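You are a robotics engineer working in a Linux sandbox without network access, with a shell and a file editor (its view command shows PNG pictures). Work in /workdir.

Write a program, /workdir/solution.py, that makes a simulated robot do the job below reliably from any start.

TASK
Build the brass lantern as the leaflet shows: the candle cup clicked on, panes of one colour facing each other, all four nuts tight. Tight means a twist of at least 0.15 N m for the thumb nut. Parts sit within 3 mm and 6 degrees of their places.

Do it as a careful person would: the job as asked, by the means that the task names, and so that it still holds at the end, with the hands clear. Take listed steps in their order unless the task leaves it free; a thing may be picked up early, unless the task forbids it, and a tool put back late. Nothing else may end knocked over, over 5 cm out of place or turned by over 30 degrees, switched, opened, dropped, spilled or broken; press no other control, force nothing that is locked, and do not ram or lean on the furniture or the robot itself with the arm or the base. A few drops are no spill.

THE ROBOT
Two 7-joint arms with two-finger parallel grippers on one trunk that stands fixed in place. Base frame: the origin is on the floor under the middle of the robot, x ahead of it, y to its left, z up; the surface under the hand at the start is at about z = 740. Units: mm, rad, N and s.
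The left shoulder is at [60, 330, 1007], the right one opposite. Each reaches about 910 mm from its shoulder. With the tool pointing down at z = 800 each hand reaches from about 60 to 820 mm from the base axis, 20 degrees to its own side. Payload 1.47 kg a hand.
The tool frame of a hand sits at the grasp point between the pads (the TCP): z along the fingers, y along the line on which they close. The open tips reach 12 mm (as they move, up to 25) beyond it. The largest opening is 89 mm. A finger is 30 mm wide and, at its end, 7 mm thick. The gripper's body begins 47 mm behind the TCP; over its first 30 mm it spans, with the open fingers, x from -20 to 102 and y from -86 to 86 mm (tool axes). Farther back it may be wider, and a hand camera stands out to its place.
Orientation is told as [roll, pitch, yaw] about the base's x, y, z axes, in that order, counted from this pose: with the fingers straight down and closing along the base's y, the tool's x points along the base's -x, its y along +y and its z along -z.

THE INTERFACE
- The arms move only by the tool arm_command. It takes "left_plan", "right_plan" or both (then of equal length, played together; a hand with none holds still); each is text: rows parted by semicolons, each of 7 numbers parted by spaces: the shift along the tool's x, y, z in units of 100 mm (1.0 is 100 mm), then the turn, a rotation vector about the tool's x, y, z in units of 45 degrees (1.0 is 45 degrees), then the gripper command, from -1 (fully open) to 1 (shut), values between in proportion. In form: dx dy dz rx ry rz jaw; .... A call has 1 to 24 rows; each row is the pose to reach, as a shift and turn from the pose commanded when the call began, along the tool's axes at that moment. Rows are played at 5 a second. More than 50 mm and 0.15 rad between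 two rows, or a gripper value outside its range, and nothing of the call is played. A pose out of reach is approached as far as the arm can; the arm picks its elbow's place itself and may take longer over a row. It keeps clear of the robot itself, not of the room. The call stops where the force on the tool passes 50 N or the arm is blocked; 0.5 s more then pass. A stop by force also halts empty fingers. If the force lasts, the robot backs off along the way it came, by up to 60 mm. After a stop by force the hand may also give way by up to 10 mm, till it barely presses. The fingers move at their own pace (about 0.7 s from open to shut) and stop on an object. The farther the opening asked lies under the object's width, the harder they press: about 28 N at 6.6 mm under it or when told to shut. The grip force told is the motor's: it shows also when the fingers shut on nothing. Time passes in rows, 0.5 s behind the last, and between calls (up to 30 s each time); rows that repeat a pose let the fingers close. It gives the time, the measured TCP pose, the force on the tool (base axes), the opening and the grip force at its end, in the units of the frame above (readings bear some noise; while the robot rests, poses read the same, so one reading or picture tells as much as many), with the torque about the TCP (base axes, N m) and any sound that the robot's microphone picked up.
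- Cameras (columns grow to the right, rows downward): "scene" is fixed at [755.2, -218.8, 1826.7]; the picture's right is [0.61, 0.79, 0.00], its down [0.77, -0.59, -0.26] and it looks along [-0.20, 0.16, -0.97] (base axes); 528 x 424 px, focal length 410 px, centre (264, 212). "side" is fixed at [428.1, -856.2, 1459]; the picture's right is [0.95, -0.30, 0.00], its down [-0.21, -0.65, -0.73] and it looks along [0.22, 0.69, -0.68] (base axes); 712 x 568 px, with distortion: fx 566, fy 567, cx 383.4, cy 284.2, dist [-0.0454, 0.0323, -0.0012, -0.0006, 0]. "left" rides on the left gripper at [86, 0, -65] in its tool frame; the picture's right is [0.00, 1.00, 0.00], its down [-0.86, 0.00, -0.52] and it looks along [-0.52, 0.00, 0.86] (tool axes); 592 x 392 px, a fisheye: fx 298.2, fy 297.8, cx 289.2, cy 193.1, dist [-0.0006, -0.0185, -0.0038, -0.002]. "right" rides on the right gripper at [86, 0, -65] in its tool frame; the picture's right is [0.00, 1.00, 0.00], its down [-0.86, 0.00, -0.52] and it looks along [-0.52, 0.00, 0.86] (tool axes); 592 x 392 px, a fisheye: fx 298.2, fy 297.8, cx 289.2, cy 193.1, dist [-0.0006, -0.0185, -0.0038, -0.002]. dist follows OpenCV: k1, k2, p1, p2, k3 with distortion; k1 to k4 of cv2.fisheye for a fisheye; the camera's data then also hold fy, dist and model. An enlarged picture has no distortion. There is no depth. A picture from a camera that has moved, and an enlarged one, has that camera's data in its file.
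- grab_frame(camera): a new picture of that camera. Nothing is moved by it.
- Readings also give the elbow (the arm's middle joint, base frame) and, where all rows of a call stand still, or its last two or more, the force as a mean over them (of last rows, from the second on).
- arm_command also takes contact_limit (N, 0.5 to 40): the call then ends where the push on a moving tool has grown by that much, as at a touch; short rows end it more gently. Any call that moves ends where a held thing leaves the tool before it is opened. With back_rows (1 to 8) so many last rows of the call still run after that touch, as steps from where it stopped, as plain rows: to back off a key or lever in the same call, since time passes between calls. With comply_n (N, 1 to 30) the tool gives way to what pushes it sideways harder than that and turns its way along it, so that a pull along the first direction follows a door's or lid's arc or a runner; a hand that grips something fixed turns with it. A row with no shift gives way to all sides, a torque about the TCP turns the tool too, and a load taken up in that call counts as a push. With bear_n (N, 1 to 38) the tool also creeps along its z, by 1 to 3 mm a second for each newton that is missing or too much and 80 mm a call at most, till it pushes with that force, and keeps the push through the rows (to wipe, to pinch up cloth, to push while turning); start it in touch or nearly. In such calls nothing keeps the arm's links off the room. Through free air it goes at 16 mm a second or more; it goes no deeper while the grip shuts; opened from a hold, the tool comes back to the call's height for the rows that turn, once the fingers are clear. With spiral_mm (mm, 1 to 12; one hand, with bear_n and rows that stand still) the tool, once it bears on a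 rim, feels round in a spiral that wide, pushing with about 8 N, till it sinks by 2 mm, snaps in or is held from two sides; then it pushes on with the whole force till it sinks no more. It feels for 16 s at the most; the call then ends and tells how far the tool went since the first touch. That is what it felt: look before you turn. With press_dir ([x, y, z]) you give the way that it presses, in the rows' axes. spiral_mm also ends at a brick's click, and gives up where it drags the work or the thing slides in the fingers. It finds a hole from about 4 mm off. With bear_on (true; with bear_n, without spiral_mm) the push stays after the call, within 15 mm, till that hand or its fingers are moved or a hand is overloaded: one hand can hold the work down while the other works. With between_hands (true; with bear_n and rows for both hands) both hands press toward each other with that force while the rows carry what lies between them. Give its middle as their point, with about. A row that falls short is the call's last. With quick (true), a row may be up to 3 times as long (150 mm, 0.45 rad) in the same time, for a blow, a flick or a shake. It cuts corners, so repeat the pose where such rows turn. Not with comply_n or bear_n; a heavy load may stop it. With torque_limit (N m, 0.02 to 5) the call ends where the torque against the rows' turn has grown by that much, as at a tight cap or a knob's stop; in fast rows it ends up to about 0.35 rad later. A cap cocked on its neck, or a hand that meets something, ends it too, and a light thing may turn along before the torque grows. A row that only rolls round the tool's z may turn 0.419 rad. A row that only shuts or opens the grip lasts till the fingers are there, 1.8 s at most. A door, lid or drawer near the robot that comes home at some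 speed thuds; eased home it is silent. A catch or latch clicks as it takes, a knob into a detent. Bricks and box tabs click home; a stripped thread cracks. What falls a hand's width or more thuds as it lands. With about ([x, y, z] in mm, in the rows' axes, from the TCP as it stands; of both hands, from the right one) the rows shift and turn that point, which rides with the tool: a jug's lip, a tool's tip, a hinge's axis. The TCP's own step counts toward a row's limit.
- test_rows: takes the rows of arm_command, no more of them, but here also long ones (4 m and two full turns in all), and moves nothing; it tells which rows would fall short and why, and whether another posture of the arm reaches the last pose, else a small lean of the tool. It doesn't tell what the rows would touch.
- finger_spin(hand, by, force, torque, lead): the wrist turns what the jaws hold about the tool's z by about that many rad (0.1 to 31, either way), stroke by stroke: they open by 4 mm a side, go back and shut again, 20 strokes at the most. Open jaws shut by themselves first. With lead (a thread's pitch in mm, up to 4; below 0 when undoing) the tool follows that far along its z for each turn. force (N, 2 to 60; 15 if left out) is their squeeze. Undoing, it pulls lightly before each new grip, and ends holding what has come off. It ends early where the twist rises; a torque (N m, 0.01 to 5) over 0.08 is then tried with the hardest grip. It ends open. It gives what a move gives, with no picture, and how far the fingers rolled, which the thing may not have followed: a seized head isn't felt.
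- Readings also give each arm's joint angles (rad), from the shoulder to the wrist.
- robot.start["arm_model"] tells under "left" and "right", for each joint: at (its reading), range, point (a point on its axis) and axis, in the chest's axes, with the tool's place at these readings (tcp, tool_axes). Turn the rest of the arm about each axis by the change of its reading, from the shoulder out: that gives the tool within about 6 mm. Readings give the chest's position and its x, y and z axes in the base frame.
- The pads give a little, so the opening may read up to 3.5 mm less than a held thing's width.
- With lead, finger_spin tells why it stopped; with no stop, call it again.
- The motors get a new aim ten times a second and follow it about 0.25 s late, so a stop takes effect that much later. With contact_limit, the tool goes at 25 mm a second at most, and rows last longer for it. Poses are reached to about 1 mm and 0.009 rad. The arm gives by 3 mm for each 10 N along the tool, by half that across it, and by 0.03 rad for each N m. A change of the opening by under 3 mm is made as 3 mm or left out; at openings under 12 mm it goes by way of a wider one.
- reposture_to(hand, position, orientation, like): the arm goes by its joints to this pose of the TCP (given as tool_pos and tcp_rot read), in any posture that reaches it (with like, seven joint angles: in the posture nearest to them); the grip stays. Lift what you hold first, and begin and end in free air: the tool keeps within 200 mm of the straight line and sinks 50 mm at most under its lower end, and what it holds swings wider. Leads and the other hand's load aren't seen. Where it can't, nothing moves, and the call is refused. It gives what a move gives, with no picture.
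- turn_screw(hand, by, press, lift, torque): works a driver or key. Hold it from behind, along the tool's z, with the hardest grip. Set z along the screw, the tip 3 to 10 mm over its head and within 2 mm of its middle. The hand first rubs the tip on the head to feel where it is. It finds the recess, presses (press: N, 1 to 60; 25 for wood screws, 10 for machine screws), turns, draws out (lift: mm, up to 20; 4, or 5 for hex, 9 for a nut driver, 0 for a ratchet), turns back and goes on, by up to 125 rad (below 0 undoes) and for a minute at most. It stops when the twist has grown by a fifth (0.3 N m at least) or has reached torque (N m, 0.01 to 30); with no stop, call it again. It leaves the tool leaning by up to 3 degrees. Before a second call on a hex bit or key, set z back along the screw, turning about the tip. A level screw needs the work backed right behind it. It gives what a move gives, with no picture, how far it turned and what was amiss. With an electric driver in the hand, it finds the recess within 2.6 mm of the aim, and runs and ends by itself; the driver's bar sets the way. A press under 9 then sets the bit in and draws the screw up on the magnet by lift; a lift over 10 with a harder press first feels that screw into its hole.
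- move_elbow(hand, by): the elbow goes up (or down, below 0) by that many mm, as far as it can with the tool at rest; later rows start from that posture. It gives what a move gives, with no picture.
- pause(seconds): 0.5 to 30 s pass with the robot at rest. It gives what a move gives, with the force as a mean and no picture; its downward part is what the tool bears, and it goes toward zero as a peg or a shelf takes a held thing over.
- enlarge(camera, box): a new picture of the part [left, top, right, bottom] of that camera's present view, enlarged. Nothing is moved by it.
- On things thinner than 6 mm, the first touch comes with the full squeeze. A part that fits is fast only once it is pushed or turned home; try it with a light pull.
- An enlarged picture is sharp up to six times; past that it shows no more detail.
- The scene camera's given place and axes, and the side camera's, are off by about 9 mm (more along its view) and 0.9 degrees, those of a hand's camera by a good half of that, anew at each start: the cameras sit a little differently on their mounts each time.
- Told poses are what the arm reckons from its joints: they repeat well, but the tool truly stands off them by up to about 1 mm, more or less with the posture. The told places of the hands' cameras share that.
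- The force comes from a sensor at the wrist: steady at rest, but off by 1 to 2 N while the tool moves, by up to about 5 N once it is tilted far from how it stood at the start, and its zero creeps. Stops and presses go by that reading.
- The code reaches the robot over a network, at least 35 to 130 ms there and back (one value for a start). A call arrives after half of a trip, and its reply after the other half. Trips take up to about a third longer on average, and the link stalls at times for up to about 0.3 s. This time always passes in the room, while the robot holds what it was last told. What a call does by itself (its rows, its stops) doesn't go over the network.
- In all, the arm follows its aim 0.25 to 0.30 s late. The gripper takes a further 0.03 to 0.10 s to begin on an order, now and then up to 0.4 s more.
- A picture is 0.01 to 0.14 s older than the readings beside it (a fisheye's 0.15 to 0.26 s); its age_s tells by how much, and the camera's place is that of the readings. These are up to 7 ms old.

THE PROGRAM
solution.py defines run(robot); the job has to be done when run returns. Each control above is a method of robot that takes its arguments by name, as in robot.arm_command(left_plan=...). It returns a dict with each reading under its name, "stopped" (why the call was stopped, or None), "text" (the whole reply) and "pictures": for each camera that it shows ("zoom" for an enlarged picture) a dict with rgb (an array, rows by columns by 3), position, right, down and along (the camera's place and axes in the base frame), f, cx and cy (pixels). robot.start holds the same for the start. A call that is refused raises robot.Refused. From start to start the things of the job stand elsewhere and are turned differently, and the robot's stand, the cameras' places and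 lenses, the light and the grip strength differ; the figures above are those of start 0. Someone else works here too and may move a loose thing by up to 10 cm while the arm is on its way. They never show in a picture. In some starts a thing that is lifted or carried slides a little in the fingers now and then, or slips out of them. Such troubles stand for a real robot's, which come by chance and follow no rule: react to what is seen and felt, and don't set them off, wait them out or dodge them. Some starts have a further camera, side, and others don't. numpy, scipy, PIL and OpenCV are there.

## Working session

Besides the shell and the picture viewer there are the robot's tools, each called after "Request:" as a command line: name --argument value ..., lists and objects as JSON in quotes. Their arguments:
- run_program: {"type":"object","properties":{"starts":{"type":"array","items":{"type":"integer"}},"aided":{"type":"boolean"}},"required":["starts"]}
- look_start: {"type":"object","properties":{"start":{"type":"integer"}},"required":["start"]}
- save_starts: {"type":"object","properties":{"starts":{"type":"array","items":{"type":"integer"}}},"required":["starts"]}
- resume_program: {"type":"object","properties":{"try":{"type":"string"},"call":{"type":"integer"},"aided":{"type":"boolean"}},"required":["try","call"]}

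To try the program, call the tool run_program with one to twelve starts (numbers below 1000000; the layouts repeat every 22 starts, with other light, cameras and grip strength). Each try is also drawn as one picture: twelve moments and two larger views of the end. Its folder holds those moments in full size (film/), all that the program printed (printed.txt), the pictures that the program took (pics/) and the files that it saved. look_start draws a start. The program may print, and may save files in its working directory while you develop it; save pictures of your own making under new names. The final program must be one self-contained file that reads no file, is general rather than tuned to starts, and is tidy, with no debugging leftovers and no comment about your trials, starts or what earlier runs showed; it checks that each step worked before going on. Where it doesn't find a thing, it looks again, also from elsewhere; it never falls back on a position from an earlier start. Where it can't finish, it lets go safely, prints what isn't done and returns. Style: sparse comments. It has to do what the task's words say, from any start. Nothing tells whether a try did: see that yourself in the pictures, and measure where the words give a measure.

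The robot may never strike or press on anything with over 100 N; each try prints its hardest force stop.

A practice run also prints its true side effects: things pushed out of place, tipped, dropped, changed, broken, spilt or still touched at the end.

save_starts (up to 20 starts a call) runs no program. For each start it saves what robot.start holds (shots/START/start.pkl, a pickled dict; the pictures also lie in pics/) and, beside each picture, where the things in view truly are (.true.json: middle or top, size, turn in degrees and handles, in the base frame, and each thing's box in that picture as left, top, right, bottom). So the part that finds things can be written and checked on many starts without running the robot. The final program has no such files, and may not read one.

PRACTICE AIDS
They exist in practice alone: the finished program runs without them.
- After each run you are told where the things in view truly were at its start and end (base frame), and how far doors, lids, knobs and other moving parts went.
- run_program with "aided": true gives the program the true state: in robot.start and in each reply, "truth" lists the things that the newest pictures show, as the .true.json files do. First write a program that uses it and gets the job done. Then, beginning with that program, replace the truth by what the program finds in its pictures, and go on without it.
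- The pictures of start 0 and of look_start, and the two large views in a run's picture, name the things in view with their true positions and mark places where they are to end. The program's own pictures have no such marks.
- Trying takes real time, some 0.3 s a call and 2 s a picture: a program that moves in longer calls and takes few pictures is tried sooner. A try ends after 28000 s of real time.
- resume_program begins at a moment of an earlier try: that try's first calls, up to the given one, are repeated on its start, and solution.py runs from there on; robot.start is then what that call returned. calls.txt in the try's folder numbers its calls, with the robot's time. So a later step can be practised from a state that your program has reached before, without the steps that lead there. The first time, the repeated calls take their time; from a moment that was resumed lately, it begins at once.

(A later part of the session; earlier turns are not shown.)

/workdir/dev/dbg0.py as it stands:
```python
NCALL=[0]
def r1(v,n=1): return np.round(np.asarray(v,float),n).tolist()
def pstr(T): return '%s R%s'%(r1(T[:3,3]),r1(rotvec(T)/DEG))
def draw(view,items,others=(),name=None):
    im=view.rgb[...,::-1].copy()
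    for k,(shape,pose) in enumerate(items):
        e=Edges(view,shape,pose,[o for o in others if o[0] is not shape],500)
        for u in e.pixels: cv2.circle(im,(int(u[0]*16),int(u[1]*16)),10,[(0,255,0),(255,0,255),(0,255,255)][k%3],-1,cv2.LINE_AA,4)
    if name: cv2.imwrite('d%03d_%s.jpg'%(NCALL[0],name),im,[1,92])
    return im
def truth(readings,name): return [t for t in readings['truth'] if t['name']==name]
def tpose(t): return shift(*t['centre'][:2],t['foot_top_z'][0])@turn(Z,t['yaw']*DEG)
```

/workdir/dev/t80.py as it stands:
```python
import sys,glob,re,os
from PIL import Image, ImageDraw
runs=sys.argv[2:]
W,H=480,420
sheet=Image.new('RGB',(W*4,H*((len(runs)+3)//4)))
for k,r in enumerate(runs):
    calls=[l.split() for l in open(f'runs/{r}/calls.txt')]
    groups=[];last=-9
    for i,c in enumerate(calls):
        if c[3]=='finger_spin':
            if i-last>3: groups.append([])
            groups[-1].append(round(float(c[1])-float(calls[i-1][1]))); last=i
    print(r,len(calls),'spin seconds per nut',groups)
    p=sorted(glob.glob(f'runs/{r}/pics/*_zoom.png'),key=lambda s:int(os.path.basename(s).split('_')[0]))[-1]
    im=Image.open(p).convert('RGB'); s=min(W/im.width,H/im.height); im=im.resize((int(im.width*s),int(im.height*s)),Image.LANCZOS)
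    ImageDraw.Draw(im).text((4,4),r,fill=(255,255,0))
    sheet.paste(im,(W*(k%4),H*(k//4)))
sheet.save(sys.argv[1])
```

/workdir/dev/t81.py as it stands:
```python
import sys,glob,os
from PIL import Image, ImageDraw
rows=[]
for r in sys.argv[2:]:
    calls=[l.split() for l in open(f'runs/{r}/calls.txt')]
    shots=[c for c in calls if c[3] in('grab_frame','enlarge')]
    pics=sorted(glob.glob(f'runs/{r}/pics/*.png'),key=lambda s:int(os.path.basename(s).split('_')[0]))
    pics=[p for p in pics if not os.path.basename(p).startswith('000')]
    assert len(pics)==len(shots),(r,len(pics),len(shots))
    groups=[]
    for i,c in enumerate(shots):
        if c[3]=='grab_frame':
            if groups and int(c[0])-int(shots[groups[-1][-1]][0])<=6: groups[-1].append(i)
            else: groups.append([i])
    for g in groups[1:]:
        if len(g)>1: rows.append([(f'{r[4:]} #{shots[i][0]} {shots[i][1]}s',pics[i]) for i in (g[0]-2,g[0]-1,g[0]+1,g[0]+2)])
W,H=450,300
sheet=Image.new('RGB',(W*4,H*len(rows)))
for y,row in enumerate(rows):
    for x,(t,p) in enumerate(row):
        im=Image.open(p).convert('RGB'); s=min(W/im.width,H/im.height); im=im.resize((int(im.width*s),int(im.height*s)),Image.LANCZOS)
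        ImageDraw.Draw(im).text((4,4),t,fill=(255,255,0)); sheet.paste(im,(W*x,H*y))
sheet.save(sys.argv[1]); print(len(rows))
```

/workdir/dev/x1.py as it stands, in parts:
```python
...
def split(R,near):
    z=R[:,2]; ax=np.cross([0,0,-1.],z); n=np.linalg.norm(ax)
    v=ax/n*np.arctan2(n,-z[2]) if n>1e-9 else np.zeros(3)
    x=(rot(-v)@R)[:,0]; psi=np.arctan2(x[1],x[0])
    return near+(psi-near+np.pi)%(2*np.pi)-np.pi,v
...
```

View /workdir/v/rec_a.png

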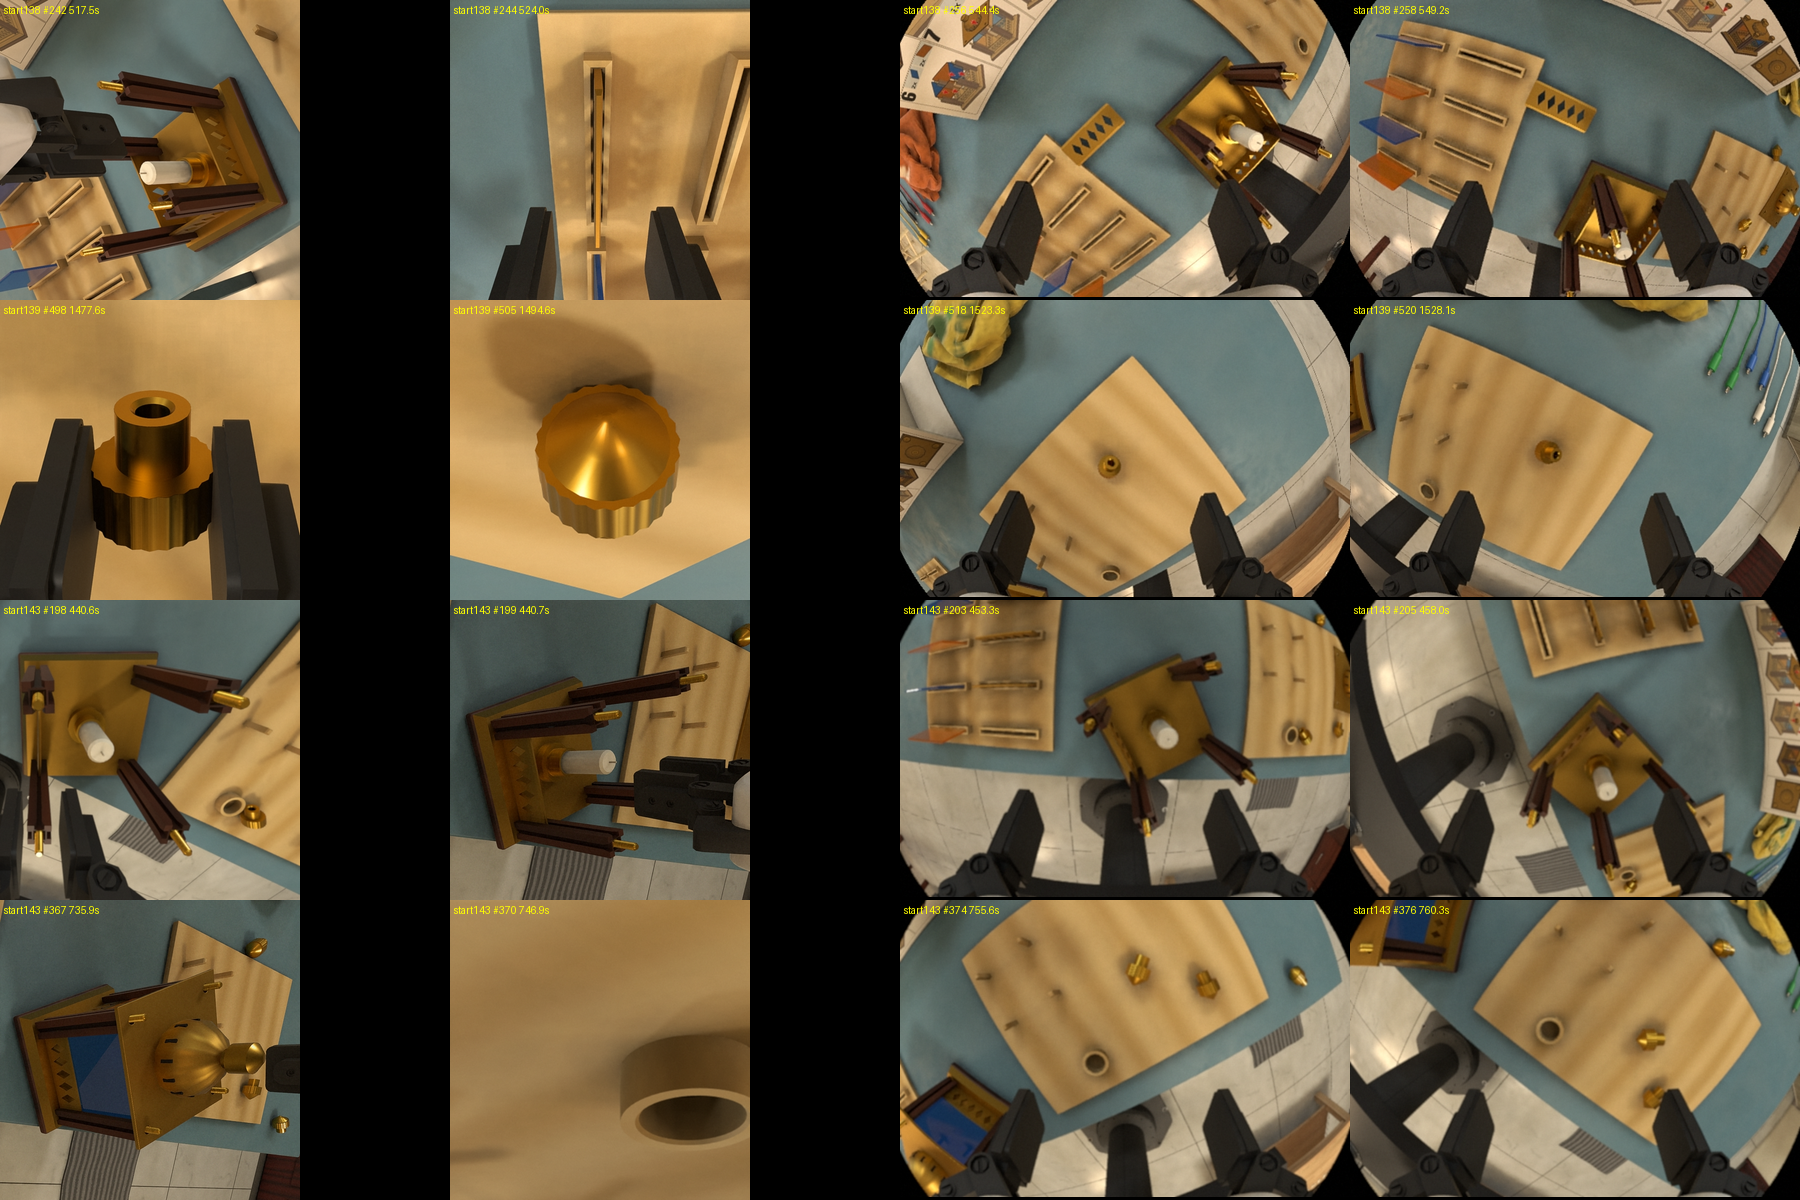

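View /workdir/v/rec_b.png

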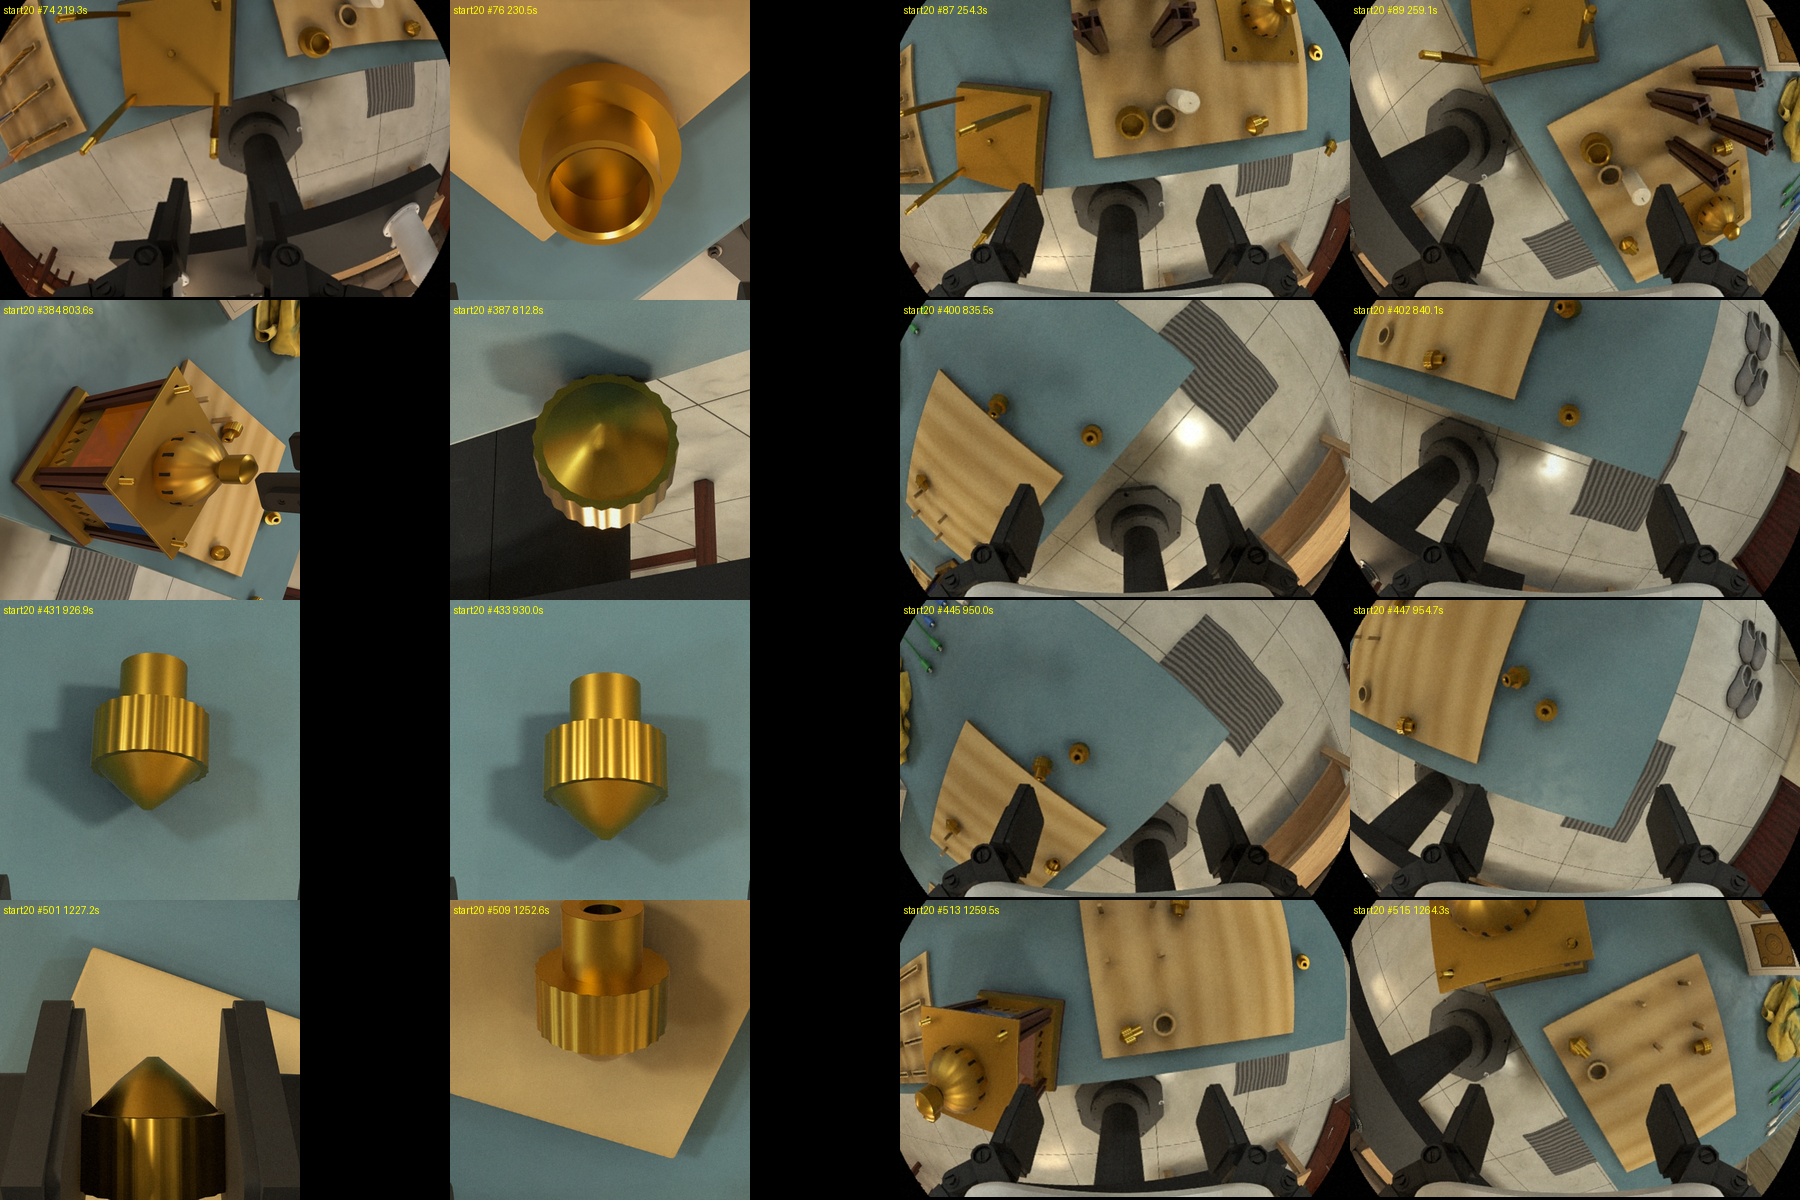

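View /workdir/v/rec_c.png

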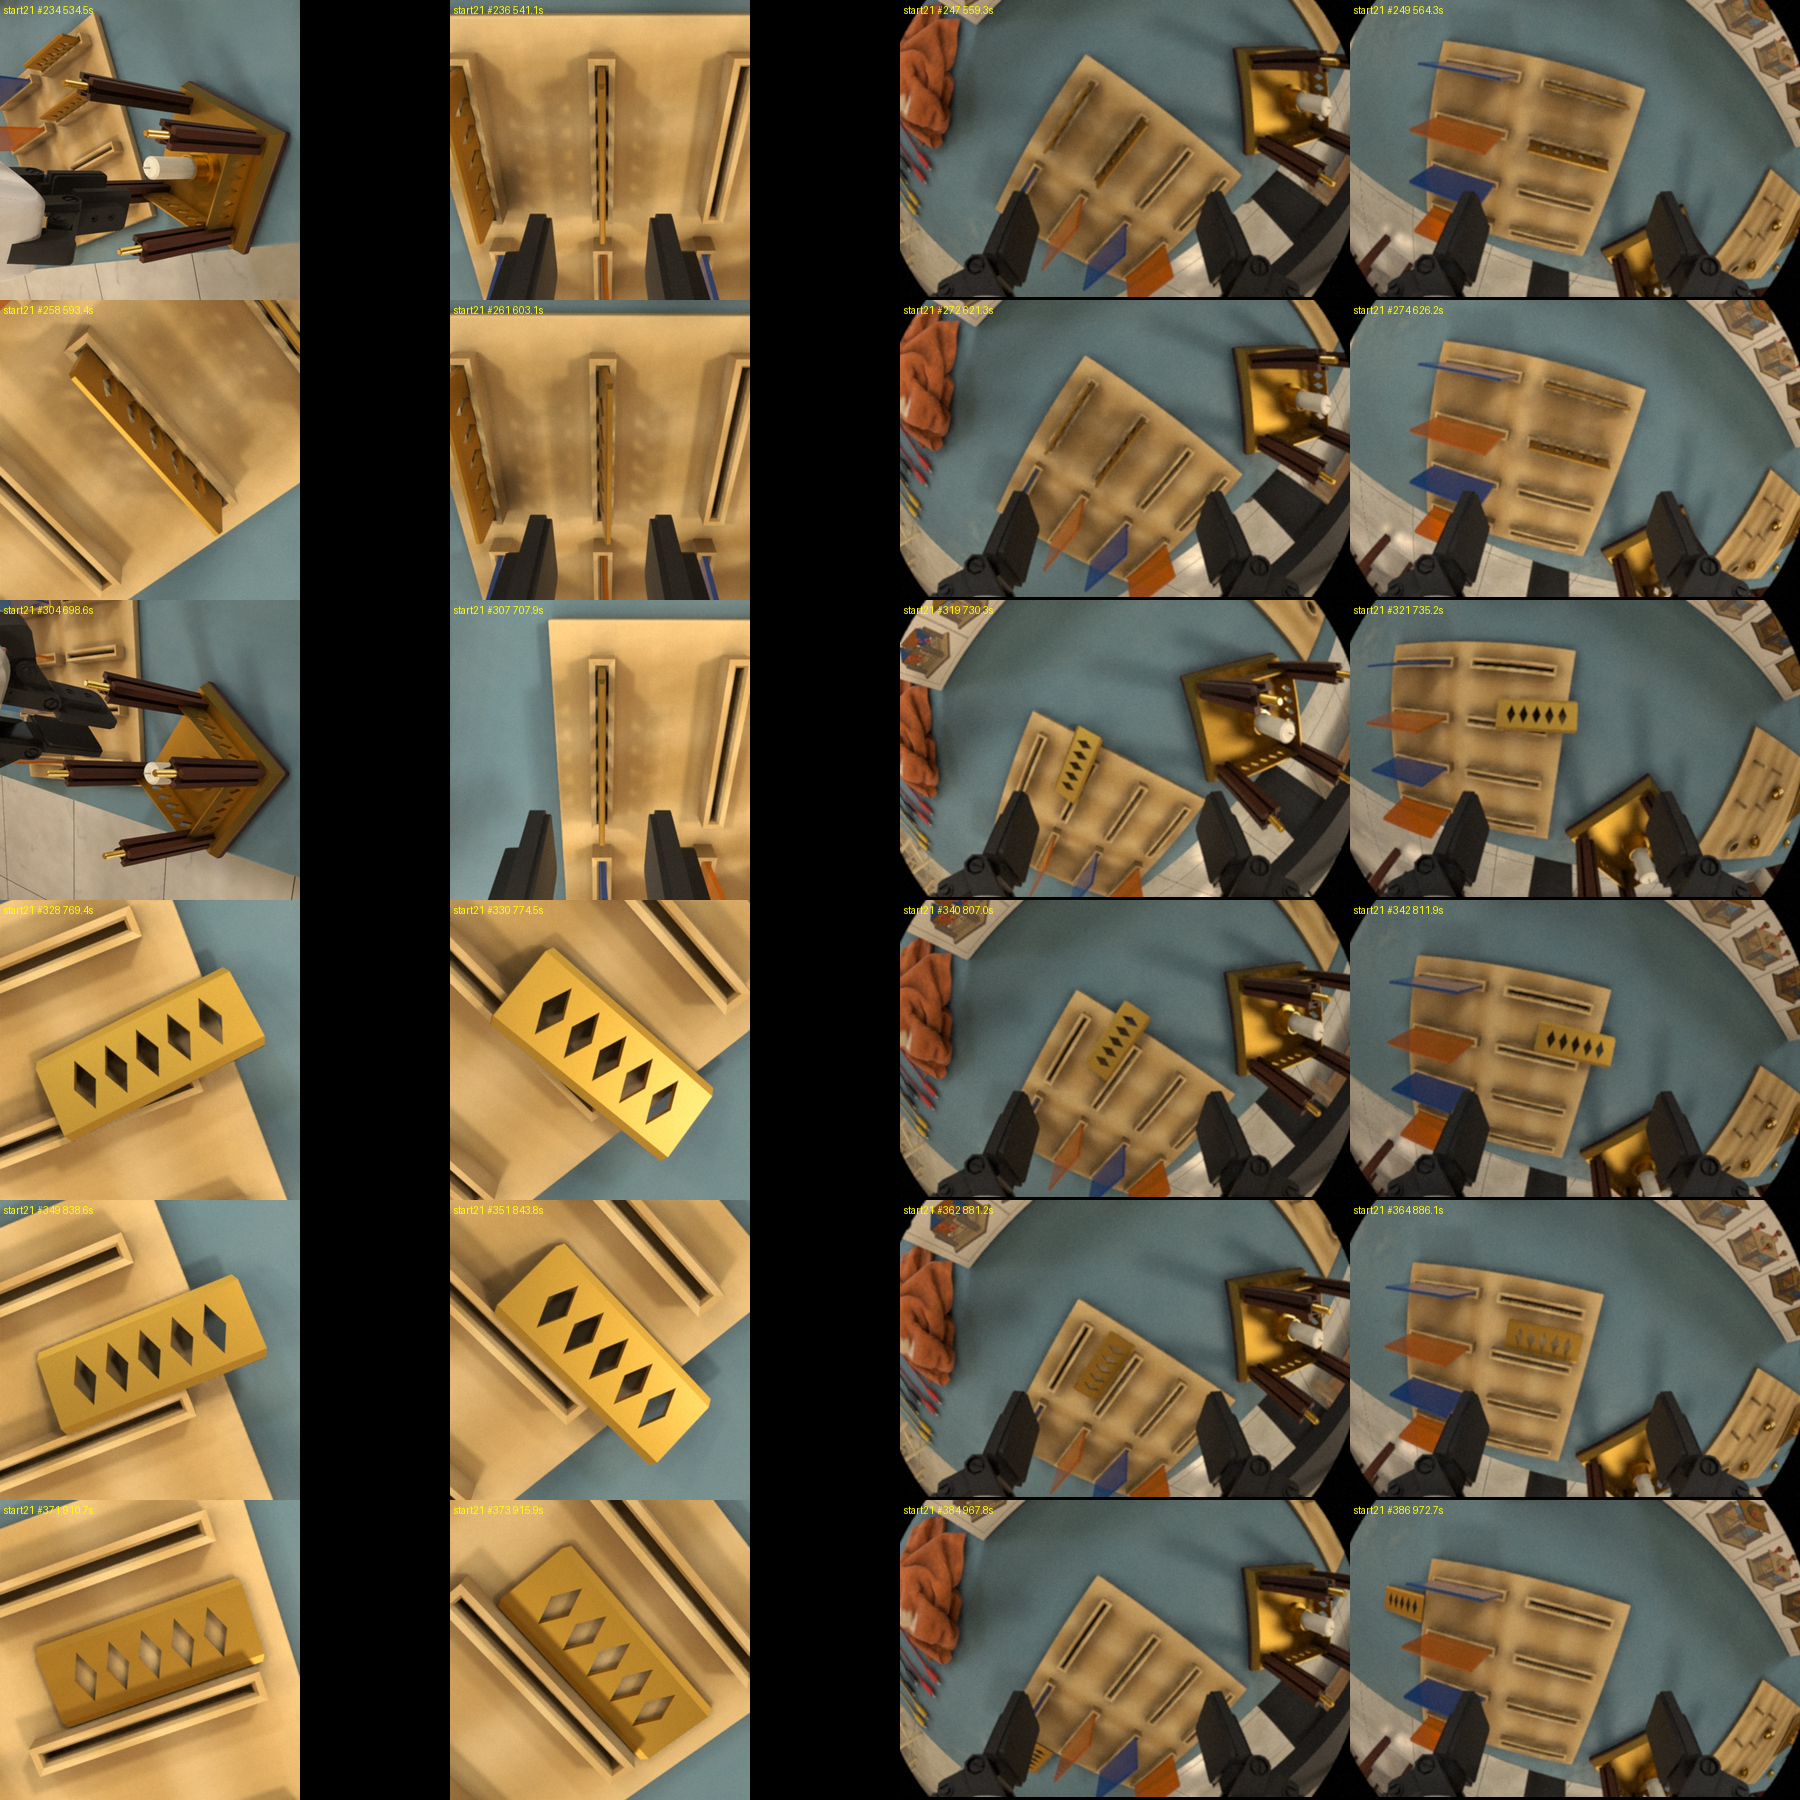

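Request:
run_program --starts '[144,145,146,147,148,149,150,151]' --aided false

```text
start 144: the program ran to its end; ended at 1858 s after 545 calls; force stops 0; side effects: none; picture: runs/034_start144/film.png
truly, at the start (base frame, mm): lantern foot middle [687.0, 7.0, 816.0], turned -5.0 degrees; short candle middle [614.0, -188.0, 779.0], turned -130.0 degrees; corner post middle [720.0, -243.0, 804.0], turned -90.0 degrees; pierced panel middle [540.0, 213.0, 767.0], turned -99.0 degrees; orange pane middle [557.0, 331.0, 785.0], turned -99.0 degrees; corner post middle [720.0, -177.0, 804.0], turned -90.0 degrees; pierced panel middle [605.0, 202.0, 767.0], turned -99.0 degrees; blue pane middle [626.0, 320.0, 785.0], turned -99.0 degrees; corner post middle [650.0, -177.0, 804.0], turned -90.0 degrees; pierced panel middle [670.0, 192.0, 767.0], turned -99.0 degrees; orange pane middle [687.0, 310.0, 785.0], turned -99.0 degrees; corner post middle [650.0, -243.0, 804.0], turned -90.0 degrees; pierced panel middle [735.0, 181.0, 767.0], turned -99.0 degrees; blue pane middle [753.0, 300.0, 785.0], turned -99.0 degrees; domed roof middle [685.0, -385.0, 786.0], turned -90.0 degrees; candle cup middle [517.0, -147.0, 760.0], turned -166.0 degrees
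truly, at the end (base frame, mm): lantern foot middle [571.0, -7.0, 816.0], turned -27.0 degrees; short candle middle [570.0, -8.0, 806.0], turned -67.0 degrees; corner post middle [503.0, -29.0, 819.0], turned -27.0 degrees; pierced panel middle [526.0, 16.0, 782.0], turned -117.0 degrees; orange pane middle [547.0, -52.0, 836.0], turned 153.0 degrees; corner post middle [593.0, -75.0, 819.0], turned -27.0 degrees; pierced panel middle [547.0, -52.0, 782.0], turned -27.0 degrees; blue pane middle [526.0, 15.0, 836.0], turned 63.0 degrees; corner post middle [638.0, 14.0, 819.0], turned -27.0 degrees; pierced panel middle [615.0, -30.0, 782.0], turned -117.0 degrees; orange pane middle [593.0, 37.0, 836.0], turned 153.0 degrees; corner post middle [549.0, 60.0, 819.0], turned -27.0 degrees; pierced panel middle [593.0, 38.0, 782.0], turned 153.0 degrees; blue pane middle [615.0, -30.0, 836.0], turned 63.0 degrees; domed roof middle [570.0, -8.0, 911.0], turned -27.0 degrees; candle cup middle [571.0, -7.0, 778.0], turned 132.0 degrees
The lantern is built.

start 145: the program ran to its end; ended at 1927 s after 619 calls; force stops 0; side effects: none; picture: runs/034_start145/film.png
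truly, at the start (base frame, mm): lantern foot middle [742.0, 8.0, 816.0], turned -174.0 degrees; short candle middle [572.0, -240.0, 779.0], turned -91.0 degrees; corner post middle [732.0, -249.0, 804.0], turned -91.0 degrees; pierced panel middle [550.0, 202.0, 767.0], turned -92.0 degrees; orange pane middle [552.0, 322.0, 785.0], turned -92.0 degrees; corner post middle [734.0, -183.0, 804.0], turned -91.0 degrees; pierced panel middle [616.0, 200.0, 767.0], turned -92.0 degrees; blue pane middle [622.0, 320.0, 785.0], turned -92.0 degrees; corner post middle [664.0, -181.0, 804.0], turned -91.0 degrees; pierced panel middle [682.0, 198.0, 767.0], turned -92.0 degrees; orange pane middle [684.0, 318.0, 785.0], turned -92.0 degrees; corner post middle [662.0, -247.0, 804.0], turned -91.0 degrees; pierced panel middle [748.0, 196.0, 767.0], turned -92.0 degrees; blue pane middle [750.0, 316.0, 785.0], turned -92.0 degrees; domed roof middle [694.0, -390.0, 786.0], turned -91.0 degrees; candle cup middle [565.0, -161.0, 762.0], turned 141.0 degrees
truly, at the end (base frame, mm): lantern foot middle [572.0, 13.0, 816.0], turned -141.0 degrees; short candle middle [572.0, 13.0, 806.0], turned -67.0 degrees; corner post middle [502.0, 21.0, 819.0], turned -49.0 degrees; pierced panel middle [541.0, 52.0, 782.0], turned 39.0 degrees; orange pane middle [533.0, -18.0, 836.0], turned 128.0 degrees; corner post middle [564.0, -58.0, 819.0], turned -52.0 degrees; pierced panel middle [533.0, -18.0, 782.0], turned -52.0 degrees; blue pane middle [541.0, 53.0, 836.0], turned 38.0 degrees; corner post middle [642.0, 5.0, 819.0], turned -49.0 degrees; pierced panel middle [603.0, -27.0, 782.0], turned 38.0 degrees; orange pane middle [612.0, 43.0, 836.0], turned 129.0 degrees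; corner post middle [580.0, 83.0, 819.0], turned -51.0 degrees; pierced panel middle [611.0, 44.0, 782.0], turned -52.0 degrees; blue pane middle [603.0, -27.0, 836.0], turned -142.0 degrees; domed roof middle [573.0, 13.0, 911.0], turned -52.0 degrees; candle cup middle [572.0, 13.0, 778.0], turned 150.0 degrees
The lantern is built.

start 146: the program ran to its end; ended at 1863 s after 566 calls; force stops 0; side effects: none; picture: runs/034_start146/film.png
truly, at the start (base frame, mm): lantern foot middle [671.0, -1.0, 816.0], turned -2.0 degrees; short candle middle [566.0, -243.0, 779.0], turned -87.0 degrees; corner post middle [727.0, -240.0, 804.0], turned -87.0 degrees; pierced panel middle [550.0, 193.0, 767.0], turned -94.0 degrees; orange pane middle [558.0, 313.0, 785.0], turned -94.0 degrees; corner post middle [723.0, -174.0, 804.0], turned -87.0 degrees; pierced panel middle [616.0, 188.0, 767.0], turned -94.0 degrees; blue pane middle [627.0, 307.0, 785.0], turned -94.0 degrees; corner post middle [653.0, -177.0, 804.0], turned -87.0 degrees; pierced panel middle [682.0, 183.0, 767.0], turned -94.0 degrees; orange pane middle [690.0, 303.0, 785.0], turned -94.0 degrees; corner post middle [657.0, -243.0, 804.0], turned -87.0 degrees; pierced panel middle [748.0, 178.0, 767.0], turned -94.0 degrees; blue pane middle [756.0, 297.0, 785.0], turned -94.0 degrees; domed roof middle [718.0, -493.0, 784.0], turned 80.0 degrees; candle cup middle [526.0, -192.0, 762.0], turned -40.0 degrees
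truly, at the end (base frame, mm): lantern foot middle [569.0, -5.0, 816.0], turned -30.0 degrees; short candle middle [569.0, -5.0, 806.0], turned -58.0 degrees; corner post middle [500.0, -22.0, 819.0], turned -30.0 degrees; pierced panel middle [525.0, 21.0, 782.0], turned -120.0 degrees; orange pane middle [543.0, -48.0, 836.0], turned 149.0 degrees; corner post middle [587.0, -73.0, 819.0], turned -30.0 degrees; pierced panel middle [543.0, -47.0, 782.0], turned -30.0 degrees; blue pane middle [525.0, 21.0, 836.0], turned 59.0 degrees; corner post middle [637.0, 13.0, 819.0], turned -30.0 degrees; pierced panel middle [611.0, -30.0, 782.0], turned -120.0 degrees; orange pane middle [594.0, 39.0, 836.0], turned 150.0 degrees; corner post middle [551.0, 64.0, 819.0], turned -29.0 degrees; pierced panel middle [594.0, 39.0, 782.0], turned 149.0 degrees; blue pane middle [612.0, -30.0, 836.0], turned 59.0 degrees; domed roof middle [569.0, -4.0, 911.0], turned 149.0 degrees; candle cup middle [569.0, -5.0, 778.0], turned -9.0 degrees
The lantern is built.

start 147: the program ran to its end; ended at 2005 s after 588 calls; force stops 0; side effects: none; picture: runs/034_start147/film.png
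truly, at the start (base frame, mm): lantern foot middle [713.0, 2.0, 816.0], turned 9.0 degrees; short candle middle [585.0, -178.0, 779.0], turned 63.0 degrees; corner post middle [720.0, -243.0, 804.0], turned -90.0 degrees; pierced panel middle [550.0, 192.0, 767.0], turned -85.0 degrees; orange pane middle [538.0, 311.0, 785.0], turned -85.0 degrees; corner post middle [720.0, -177.0, 804.0], turned -90.0 degrees; pierced panel middle [616.0, 197.0, 767.0], turned -85.0 degrees; blue pane middle [607.0, 317.0, 785.0], turned -85.0 degrees; corner post middle [650.0, -177.0, 804.0], turned -90.0 degrees; pierced panel middle [682.0, 203.0, 767.0], turned -85.0 degrees; orange pane middle [670.0, 322.0, 785.0], turned -85.0 degrees; corner post middle [650.0, -243.0, 804.0], turned -90.0 degrees; pierced panel middle [747.0, 208.0, 767.0], turned -85.0 degrees; blue pane middle [736.0, 328.0, 785.0], turned -85.0 degrees; domed roof middle [685.0, -385.0, 786.0], turned -90.0 degrees; candle cup middle [529.0, -140.0, 760.0], turned 21.0 degrees
truly, at the end (base frame, mm): lantern foot middle [571.0, 9.0, 816.0], turned 36.0 degrees; short candle middle [571.0, 8.0, 806.0], turned 84.0 degrees; corner post middle [501.0, 20.0, 819.0], turned -56.0 degrees; pierced panel middle [542.0, 49.0, 782.0], turned -144.0 degrees; orange pane middle [530.0, -20.0, 836.0], turned -54.0 degrees; corner post middle [560.0, -61.0, 819.0], turned -54.0 degrees; pierced panel middle [530.0, -21.0, 782.0], turned -54.0 degrees; blue pane middle [541.0, 50.0, 836.0], turned 36.0 degrees; corner post middle [641.0, -2.0, 819.0], turned -54.0 degrees; pierced panel middle [600.0, -32.0, 782.0], turned 36.0 degrees; orange pane middle [612.0, 38.0, 836.0], turned -54.0 degrees; corner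 post middle [582.0, 79.0, 819.0], turned -54.0 degrees; pierced panel middle [611.0, 38.0, 782.0], turned -54.0 degrees; blue pane middle [600.0, -32.0, 836.0], turned 36.0 degrees; domed roof middle [572.0, 9.0, 911.0], turned -54.0 degrees; candle cup middle [571.0, 9.0, 778.0], turned -16.0 degrees
The lantern is built.

start 148: the program ran to its end; ended at 1366 s after 479 calls; force stops 0; side effects: none; picture: runs/034_start148/film.png
truly, at the start (base frame, mm): lantern foot middle [700.0, 18.0, 816.0], turned -2.0 degrees; short candle middle [607.0, -152.0, 779.0], turned 89.0 degrees; corner post middle [720.0, -243.0, 804.0], turned -90.0 degrees; pierced panel middle [545.0, 212.0, 767.0], turned -97.0 degrees; orange pane middle [557.0, 331.0, 785.0], turned -97.0 degrees; corner post middle [720.0, -177.0, 804.0], turned -90.0 degrees; pierced panel middle [610.0, 204.0, 767.0], turned -97.0 degrees; blue pane middle [626.0, 323.0, 785.0], turned -97.0 degrees; corner post middle [650.0, -177.0, 804.0], turned -90.0 degrees; pierced panel middle [676.0, 196.0, 767.0], turned -97.0 degrees; orange pane middle [688.0, 316.0, 785.0], turned -97.0 degrees; corner post middle [650.0, -243.0, 804.0], turned -90.0 degrees; pierced panel middle [741.0, 189.0, 767.0], turned -97.0 degrees; blue pane middle [754.0, 308.0, 785.0], turned -97.0 degrees; domed roof middle [749.0, -455.0, 786.0], turned 38.0 degrees; candle cup middle [530.0, -180.0, 762.0], turned 21.0 degrees
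truly, at the end (base frame, mm): lantern foot middle [571.0, -7.0, 816.0], turned -23.0 degrees; short candle middle [571.0, -8.0, 806.0], turned 131.0 degrees; corner post middle [597.0, -73.0, 819.0], turned -24.0 degrees; pierced panel middle [545.0, 212.0, 767.0], turned -97.0 degrees; orange pane middle [557.0, 331.0, 785.0], turned -97.0 degrees; corner post middle [545.0, 59.0, 819.0], turned -24.0 degrees; pierced panel middle [610.0, 204.0, 767.0], turned -97.0 degrees; blue pane middle [626.0, 323.0, 785.0], turned -97.0 degrees; corner post middle [661.0, -81.0, 749.0], turned 31.0 degrees; pierced panel middle [676.0, 196.0, 767.0], turned -97.0 degrees; orange pane middle [688.0, 316.0, 785.0], turned -97.0 degrees; corner post middle [637.0, 19.0, 819.0], turned -24.0 degrees; pierced panel middle [741.0, 189.0, 767.0], turned -97.0 degrees; blue pane middle [754.0, 308.0, 785.0], turned -97.0 degrees; domed roof middle [749.0, -455.0, 786.0], turned 38.0 degrees; candle cup middle [571.0, -7.0, 778.0], turned 58.0 degrees
Gave up: no post is to be found.
Not fitted: post, panel, panel, panel, panel, pane, pane, pane, pane, roof, nut, nut, nut, nut.

start 149: the program ran to its end; ended at 3093 s after 917 calls; force stops 0; side effects: none; picture: runs/034_start149/film.png
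truly, at the start (base frame, mm): lantern foot middle [720.0, 49.0, 816.0], turned 87.0 degrees; short candle middle [557.0, -172.0, 779.0], turned -92.0 degrees; corner post middle [717.0, -181.0, 804.0], turned -92.0 degrees; pierced panel middle [554.0, 262.0, 767.0], turned -93.0 degrees; orange pane middle [560.0, 382.0, 785.0], turned -93.0 degrees; corner post middle [719.0, -115.0, 804.0], turned -92.0 degrees; pierced panel middle [620.0, 259.0, 767.0], turned -93.0 degrees; blue pane middle [629.0, 378.0, 785.0], turned -93.0 degrees; corner post middle [649.0, -113.0, 804.0], turned -92.0 degrees; pierced panel middle [686.0, 255.0, 767.0], turned -93.0 degrees; orange pane middle [691.0, 375.0, 785.0], turned -93.0 degrees; corner post middle [647.0, -179.0, 804.0], turned -92.0 degrees; pierced panel middle [752.0, 251.0, 767.0], turned -93.0 degrees; blue pane middle [757.0, 371.0, 785.0], turned -93.0 degrees; domed roof middle [675.0, -391.0, 786.0], turned -155.0 degrees; candle cup middle [509.0, -101.0, 759.0], turned -172.0 degrees
truly, at the end (base frame, mm): lantern foot middle [571.0, 24.0, 816.0], turned 66.0 degrees; short candle middle [571.0, 24.0, 806.0], turned -86.0 degrees; corner post middle [505.0, -1.0, 819.0], turned -25.0 degrees; pierced panel middle [526.0, 45.0, 782.0], turned -114.0 degrees; orange pane middle [550.0, -22.0, 836.0], turned 156.0 degrees; corner post middle [596.0, -42.0, 819.0], turned -25.0 degrees; pierced panel middle [550.0, -21.0, 782.0], turned -24.0 degrees; blue pane middle [526.0, 45.0, 836.0], turned -114.0 degrees; corner post middle [637.0, 49.0, 819.0], turned -25.0 degrees; pierced panel middle [616.0, 3.0, 782.0], turned -114.0 degrees; orange pane middle [592.0, 70.0, 836.0], turned 156.0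 degrees; corner post middle [547.0, 90.0, 819.0], turned -25.0 degrees; pierced panel middle [591.0, 69.0, 782.0], turned -25.0 degrees; blue pane middle [617.0, 3.0, 836.0], turned -114.0 degrees; domed roof middle [571.0, 24.0, 911.0], turned -114.0 degrees; candle cup middle [571.0, 24.0, 778.0], turned -166.0 degrees
The lantern is built.

start 150: the program ran to its end; ended at 1927 s after 591 calls; force stops 0; side effects: none; picture: runs/034_start150/film.png
truly, at the start (base frame, mm): lantern foot middle [684.0, -23.0, 816.0], turned 109.0 degrees; short candle middle [608.0, -226.0, 779.0], turned -114.0 degrees; corner post middle [720.0, -243.0, 804.0], turned -90.0 degrees; pierced panel middle [536.0, 184.0, 767.0], turned -89.0 degrees; orange pane middle [533.0, 304.0, 785.0], turned -89.0 degrees; corner post middle [720.0, -177.0, 804.0], turned -90.0 degrees; pierced panel middle [602.0, 185.0, 767.0], turned -89.0 degrees; blue pane middle [602.0, 305.0, 785.0], turned -89.0 degrees; corner post middle [650.0, -177.0, 804.0], turned -90.0 degrees; pierced panel middle [668.0, 185.0, 767.0], turned -89.0 degrees; orange pane middle [665.0, 305.0, 785.0], turned -89.0 degrees; corner post middle [650.0, -243.0, 804.0], turned -90.0 degrees; pierced panel middle [734.0, 186.0, 767.0], turned -89.0 degrees; blue pane middle [731.0, 306.0, 785.0], turned -89.0 degrees; domed roof middle [695.0, -461.0, 786.0], turned 45.0 degrees; candle cup middle [512.0, -167.0, 760.0], turned -15.0 degrees
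truly, at the end (base frame, mm): lantern foot middle [568.0, -10.0, 816.0], turned 110.0 degrees; short candle middle [568.0, -11.0, 806.0], turned -80.0 degrees; corner post middle [504.0, 20.0, 819.0], turned -73.0 degrees; pierced panel middle [551.0, 36.0, 782.0], turned -160.0 degrees; orange pane middle [520.0, -28.0, 836.0], turned -70.0 degrees; corner post middle [538.0, -75.0, 819.0], turned -71.0 degrees; pierced panel middle [520.0, -27.0, 782.0], turned -70.0 degrees; blue pane middle [551.0, 36.0, 836.0], turned 20.0 degrees; corner post middle [632.0, -41.0, 819.0], turned -70.0 degrees; pierced panel middle [585.0, -58.0, 782.0], turned 20.0 degrees; orange pane middle [614.0, 6.0, 836.0], turned -70.0 degrees; corner post middle [598.0, 53.0, 819.0], turned -70.0 degrees; pierced panel middle [614.0, 7.0, 782.0], turned -70.0 degrees; blue pane middle [584.0, -57.0, 836.0], turned 20.0 degrees; domed roof middle [568.0, -10.0, 911.0], turned 110.0 degrees; candle cup middle [568.0, -10.0, 778.0], turned -40.0 degrees
The lantern is built.

start 151: the program ran to its end; ended at 1704 s after 525 calls; force stops 0; side effects: none; picture: runs/034_start151/film.png
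truly, at the start (base frame, mm): lantern foot middle [743.0, -16.0, 816.0], turned 160.0 degrees; short candle middle [602.0, -178.0, 779.0], turned 3.0 degrees; corner post middle [724.0, -239.0, 804.0], turned -91.0 degrees; pierced panel middle [553.0, 202.0, 767.0], turned -96.0 degrees; orange pane middle [564.0, 322.0, 785.0], turned -96.0 degrees; corner post middle [725.0, -173.0, 804.0], turned -91.0 degrees; pierced panel middle [619.0, 196.0, 767.0], turned -96.0 degrees; blue pane middle [633.0, 315.0, 785.0], turned -96.0 degrees; corner post middle [655.0, -172.0, 804.0], turned -91.0 degrees; pierced panel middle [685.0, 189.0, 767.0], turned -96.0 degrees; orange pane middle [695.0, 308.0, 785.0], turned -96.0 degrees; corner post middle [654.0, -238.0, 804.0], turned -91.0 degrees; pierced panel middle [750.0, 182.0, 767.0], turned -96.0 degrees; blue pane middle [761.0, 302.0, 785.0], turned -96.0 degrees; domed roof middle [736.0, -367.0, 786.0], turned 27.0 degrees; candle cup middle [512.0, -147.0, 759.0], turned -97.0 degrees
truly, at the end (base frame, mm): lantern foot middle [569.0, 2.0, 816.0], turned 145.0 degrees; short candle middle [569.0, 1.0, 806.0], turned 58.0 degrees; corner post middle [499.0, -11.0, 819.0], turned -36.0 degrees; pierced panel middle [527.0, 30.0, 782.0], turned 55.0 degrees; orange pane middle [539.0, -39.0, 836.0], turned 145.0 degrees; corner post middle [581.0, -68.0, 819.0], turned -35.0 degrees; pierced panel middle [539.0, -39.0, 782.0], turned -35.0 degrees; blue pane middle [527.0, 30.0, 836.0], turned -125.0 degrees; corner post middle [638.0, 14.0, 819.0], turned -37.0 degrees; pierced panel middle [609.0, -26.0, 782.0], turned 55.0 degrees; orange pane middle [597.0, 43.0, 836.0], turned 145.0 degrees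; corner post middle [556.0, 72.0, 819.0], turned -36.0 degrees; pierced panel middle [598.0, 43.0, 782.0], turned 145.0 degrees; blue pane middle [609.0, -26.0, 836.0], turned -125.0 degrees; domed roof middle [568.0, 2.0, 911.0], turned 55.0 degrees; candle cup middle [569.0, 2.0, 778.0], turned -102.0 degrees
The lantern is built.
```

```bash
cd /workdir; python3 - <<'E'
import os
for r in sorted(x for x in os.listdir('runs') if x.startswith('034_')):
    calls=[l.split() for l in open(f'runs/{r}/calls.txt')]
    g=[(int(c[0]),float(c[1])) for c in calls if c[3]=='grab_frame']
    groups=[]
    for n,t in g:
        if groups and n-groups[-1][-1][0]<=6: groups[-1].append((n,t))
        else: groups.append([(n,t)])
    print(r,[(x[0][0],round(x[0][1]),len(x)) for x in groups])
E
python3 dev/t81.py v/rec_d.png 034_start148; python3 dev/t80.py v/end034.png $(ls runs | grep ^034_); cat dev/off.py | head -60; cat dev/e16.py
```

```text
034_start144 [(6, 20, 11), (89, 247, 1), (494, 1566, 4)]
034_start145 [(6, 24, 11), (77, 232, 1), (276, 589, 4), (409, 864, 4), (504, 1368, 4)]
034_start146 [(6, 22, 11), (78, 234, 4), (100, 294, 1), (109, 308, 1)]
034_start147 [(6, 24, 11), (77, 227, 4), (99, 302, 1), (519, 1621, 4)]
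034_start148 [(6, 25, 11), (90, 264, 1), (159, 395, 4), (177, 463, 11), (219, 601, 11), (296, 809, 11), (332, 915, 11), (371, 1032, 11), (407, 1142, 11), (445, 1266, 11)]
034_start149 [(6, 25, 11), (91, 260, 1), (313, 670, 4), (361, 763, 4), (390, 836, 4), (421, 914, 4), (454, 1006, 26), (534, 1252, 4), (558, 1324, 11), (609, 1468, 26), (691, 1724, 4)]
034_start150 [(6, 25, 11), (76, 230, 1), (304, 647, 4), (386, 813, 4)]
034_start151 [(6, 24, 11), (76, 226, 1), (432, 1187, 4)]
8
034_start144 545 spin seconds per nut [[52, 59, 71, 70, 12], [60, 60, 39], [60, 60, 47], [52, 60, 81]]
034_start145 619 spin seconds per nut [[60, 60, 44], [60, 61, 44], [60, 60, 44], [61, 62, 46]]
034_start146 566 spin seconds per nut [[51, 59, 45], [61, 61, 40], [60, 60, 76, 70, 11], [60, 60, 41]]
034_start147 588 spin seconds per nut [[60, 60, 39], [60, 60, 66, 70, 12], [61, 60, 62], [60, 60, 65, 52]]
034_start148 479 spin seconds per nut []
034_start149 917 spin seconds per nut [[60, 61, 60, 73], [60, 61, 62, 63, 20], [60, 61, 39], [60, 60, 76, 85]]
034_start150 589 spin seconds per nut [[61, 62, 49], [61, 61, 38], [61, 62, 38], [60, 61, 64, 65, 12]]
034_start151 525 spin seconds per nut [[60, 60, 46], [61, 61, 46], [60, 61, 45], [62, 60, 35]]
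import glob,os,time,pickle,sys
src=''.join(open(f).read() for f in sorted(glob.glob('/workdir/%s/*.py'%os.environ.get('SRC','src'))))
os.chdir('/workdir/v')
exec(compile(src,'/workdir/v/all.py','exec')); open('/workdir/v/all.py','w').write(src)
exec(open('/workdir/dev/dbg0.py').read())
KIND={'lantern foot':'foot','short candle':'candle','corner post':'post','pierced panel':'panel','orange pane':'pane','blue pane':'pane','domed roof':'roof','candle cup':'cup'}
def load(run):
    pics,tr=pickle.load(open(f'/workdir/runs/{run}/survey.pkl','rb'))
    T={}
    for t in tr: T[(t['name'],*t['centre'])]=t
    f=f'/workdir/runs/{run}/mount.pkl'
    if not os.path.exists(f):
        m={}
        for h in pics:
            t0=time.time(); m[h]=calibrate([View(p,np.eye(4)) for p in pics[h]]); print(run,h,pstr(m[h]),round(time.time()-t0,1),'s')
        pickle.dump(m,open(f,'wb'))
    m=pickle.load(open(f,'rb'))
    return {h:[View(p,m[h]) for p in pics[h]] for h in pics},list(T.values())
RUNS=[os.path.basename(os.path.dirname(f)) for f in sorted(glob.glob('/workdir/runs/*/survey.pkl'))]
def rect(v,F,ra,rb,res,grid=10):
    A,B=np.meshgrid(np.arange(ra[0],ra[1],res),np.arange(rb[1],rb[0],-res))
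    u=v.project(apply(F,np.dstack([A,B,0*A]))).astype(np.float32)
    im=cv2.remap(v.rgb[...,::-1].copy(),u[...,0],u[...,1],cv2.INTER_CUBIC); o=im.copy()
    for x in np.arange(np.ceil(ra[0]/grid)*grid,ra[1],grid):
        c=int(round((x-ra[0])/res)); cv2.line(o,(c,0),(c,9999),(0,255,0))
        if round(x/grid)%2==0:
            for q in(im,o): cv2.putText(q,'%g'%x,(c+1,10),0,.35,(255,255,255))
    for y in np.arange(np.ceil(rb[0]/grid)*grid,rb[1],grid):
        c=int(round((rb[1]-y)/res)); cv2.line(o,(0,c),(9999,c),(0,255,0))
        if round(y/grid)%2==0:
            for q in(im,o): cv2.putText(q,'%g'%y,(1,c-1),0,.35,(255,255,255))
    return cv2.addWeighted(im,.8,o,.2,0)
def tile(ims,cols,out):
    H=max(i.shape[0] for i in ims);W=max(i.shape[1] for i in ims)
    o=np.zeros((H*((len(ims)+cols-1)//cols),W*cols,3),np.uint8)
    for k,i in enumerate(ims): o[k//cols*H:k//cols*H+i.shape[0],k%cols*W:k%cols*W+i.shape[1]]=i
    cv2.imwrite(out,o)
import json
class Stub: pass
_tr=open('/workdir/dev/trace.py').read(); import pickle as _pk; NCALL=[0]; MISHAP=[]
exec(_tr[_tr.index('def _enc'):])
def state(run,tag): return restore(None,f'{run}/st_{tag}.pkl')
def picfile(run,n):
    fs=[f for f in sorted(glob.glob(f'/workdir/runs/{run}/pics/*.png'),key=lambda f:int(f.split('/')[-1].split('_')[0])) if '/000_' not in f]
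    rows=[l.split() for l in open(f'/workdir/runs/{run}/views.txt')]
    return {int(r[0]):(f,r[1],float(r[2])) for r,f in zip(rows[::-1],fs[::-1])}[n]
def pic(run,n,b):
    f,name,opening=picfile(run,n); d=json.load(open(f[:-3]+'json')); d['rgb']=cv2.imread(f)[...,::-1].copy()
    for k in('position','right','down','along','dist'):
        if k in d: d[k]=np.array(d[k])
    hand=b.hands[name=='right']; v=View(d,hand.lens,hand.mount,opening,hand.table); v.n=n
    return v
def draw2(view,items,size=None,others=()):
    im=view.rgb[...,::-1].copy()
    for k,(shape,pose) in enumerate(items):
        for u in Edges(view,shape,pose,others,500).pixels: cv2.circle(im,(int(u[0]*16),int(u[1]*16)),10,[(0,255,0),(255,0,255)][k%2],-1,cv2.LINE_AA,4)
    return cv2.resize(im,(size,size*im.shape[0]//im.shape[1]),interpolation=cv2.INTER_AREA) if size else im
def run(robot):
    try:
        b=restore(robot,'029_start123/st_reg105.pkl')
        for _ in range(2): b.persist(b.fit_next)
        print([s.kind for s in b.undone][:2], NCALL[0])
    except Exception as e:
        log(_tb.format_exc()); print(_tb.format_exc()[-500:])
```

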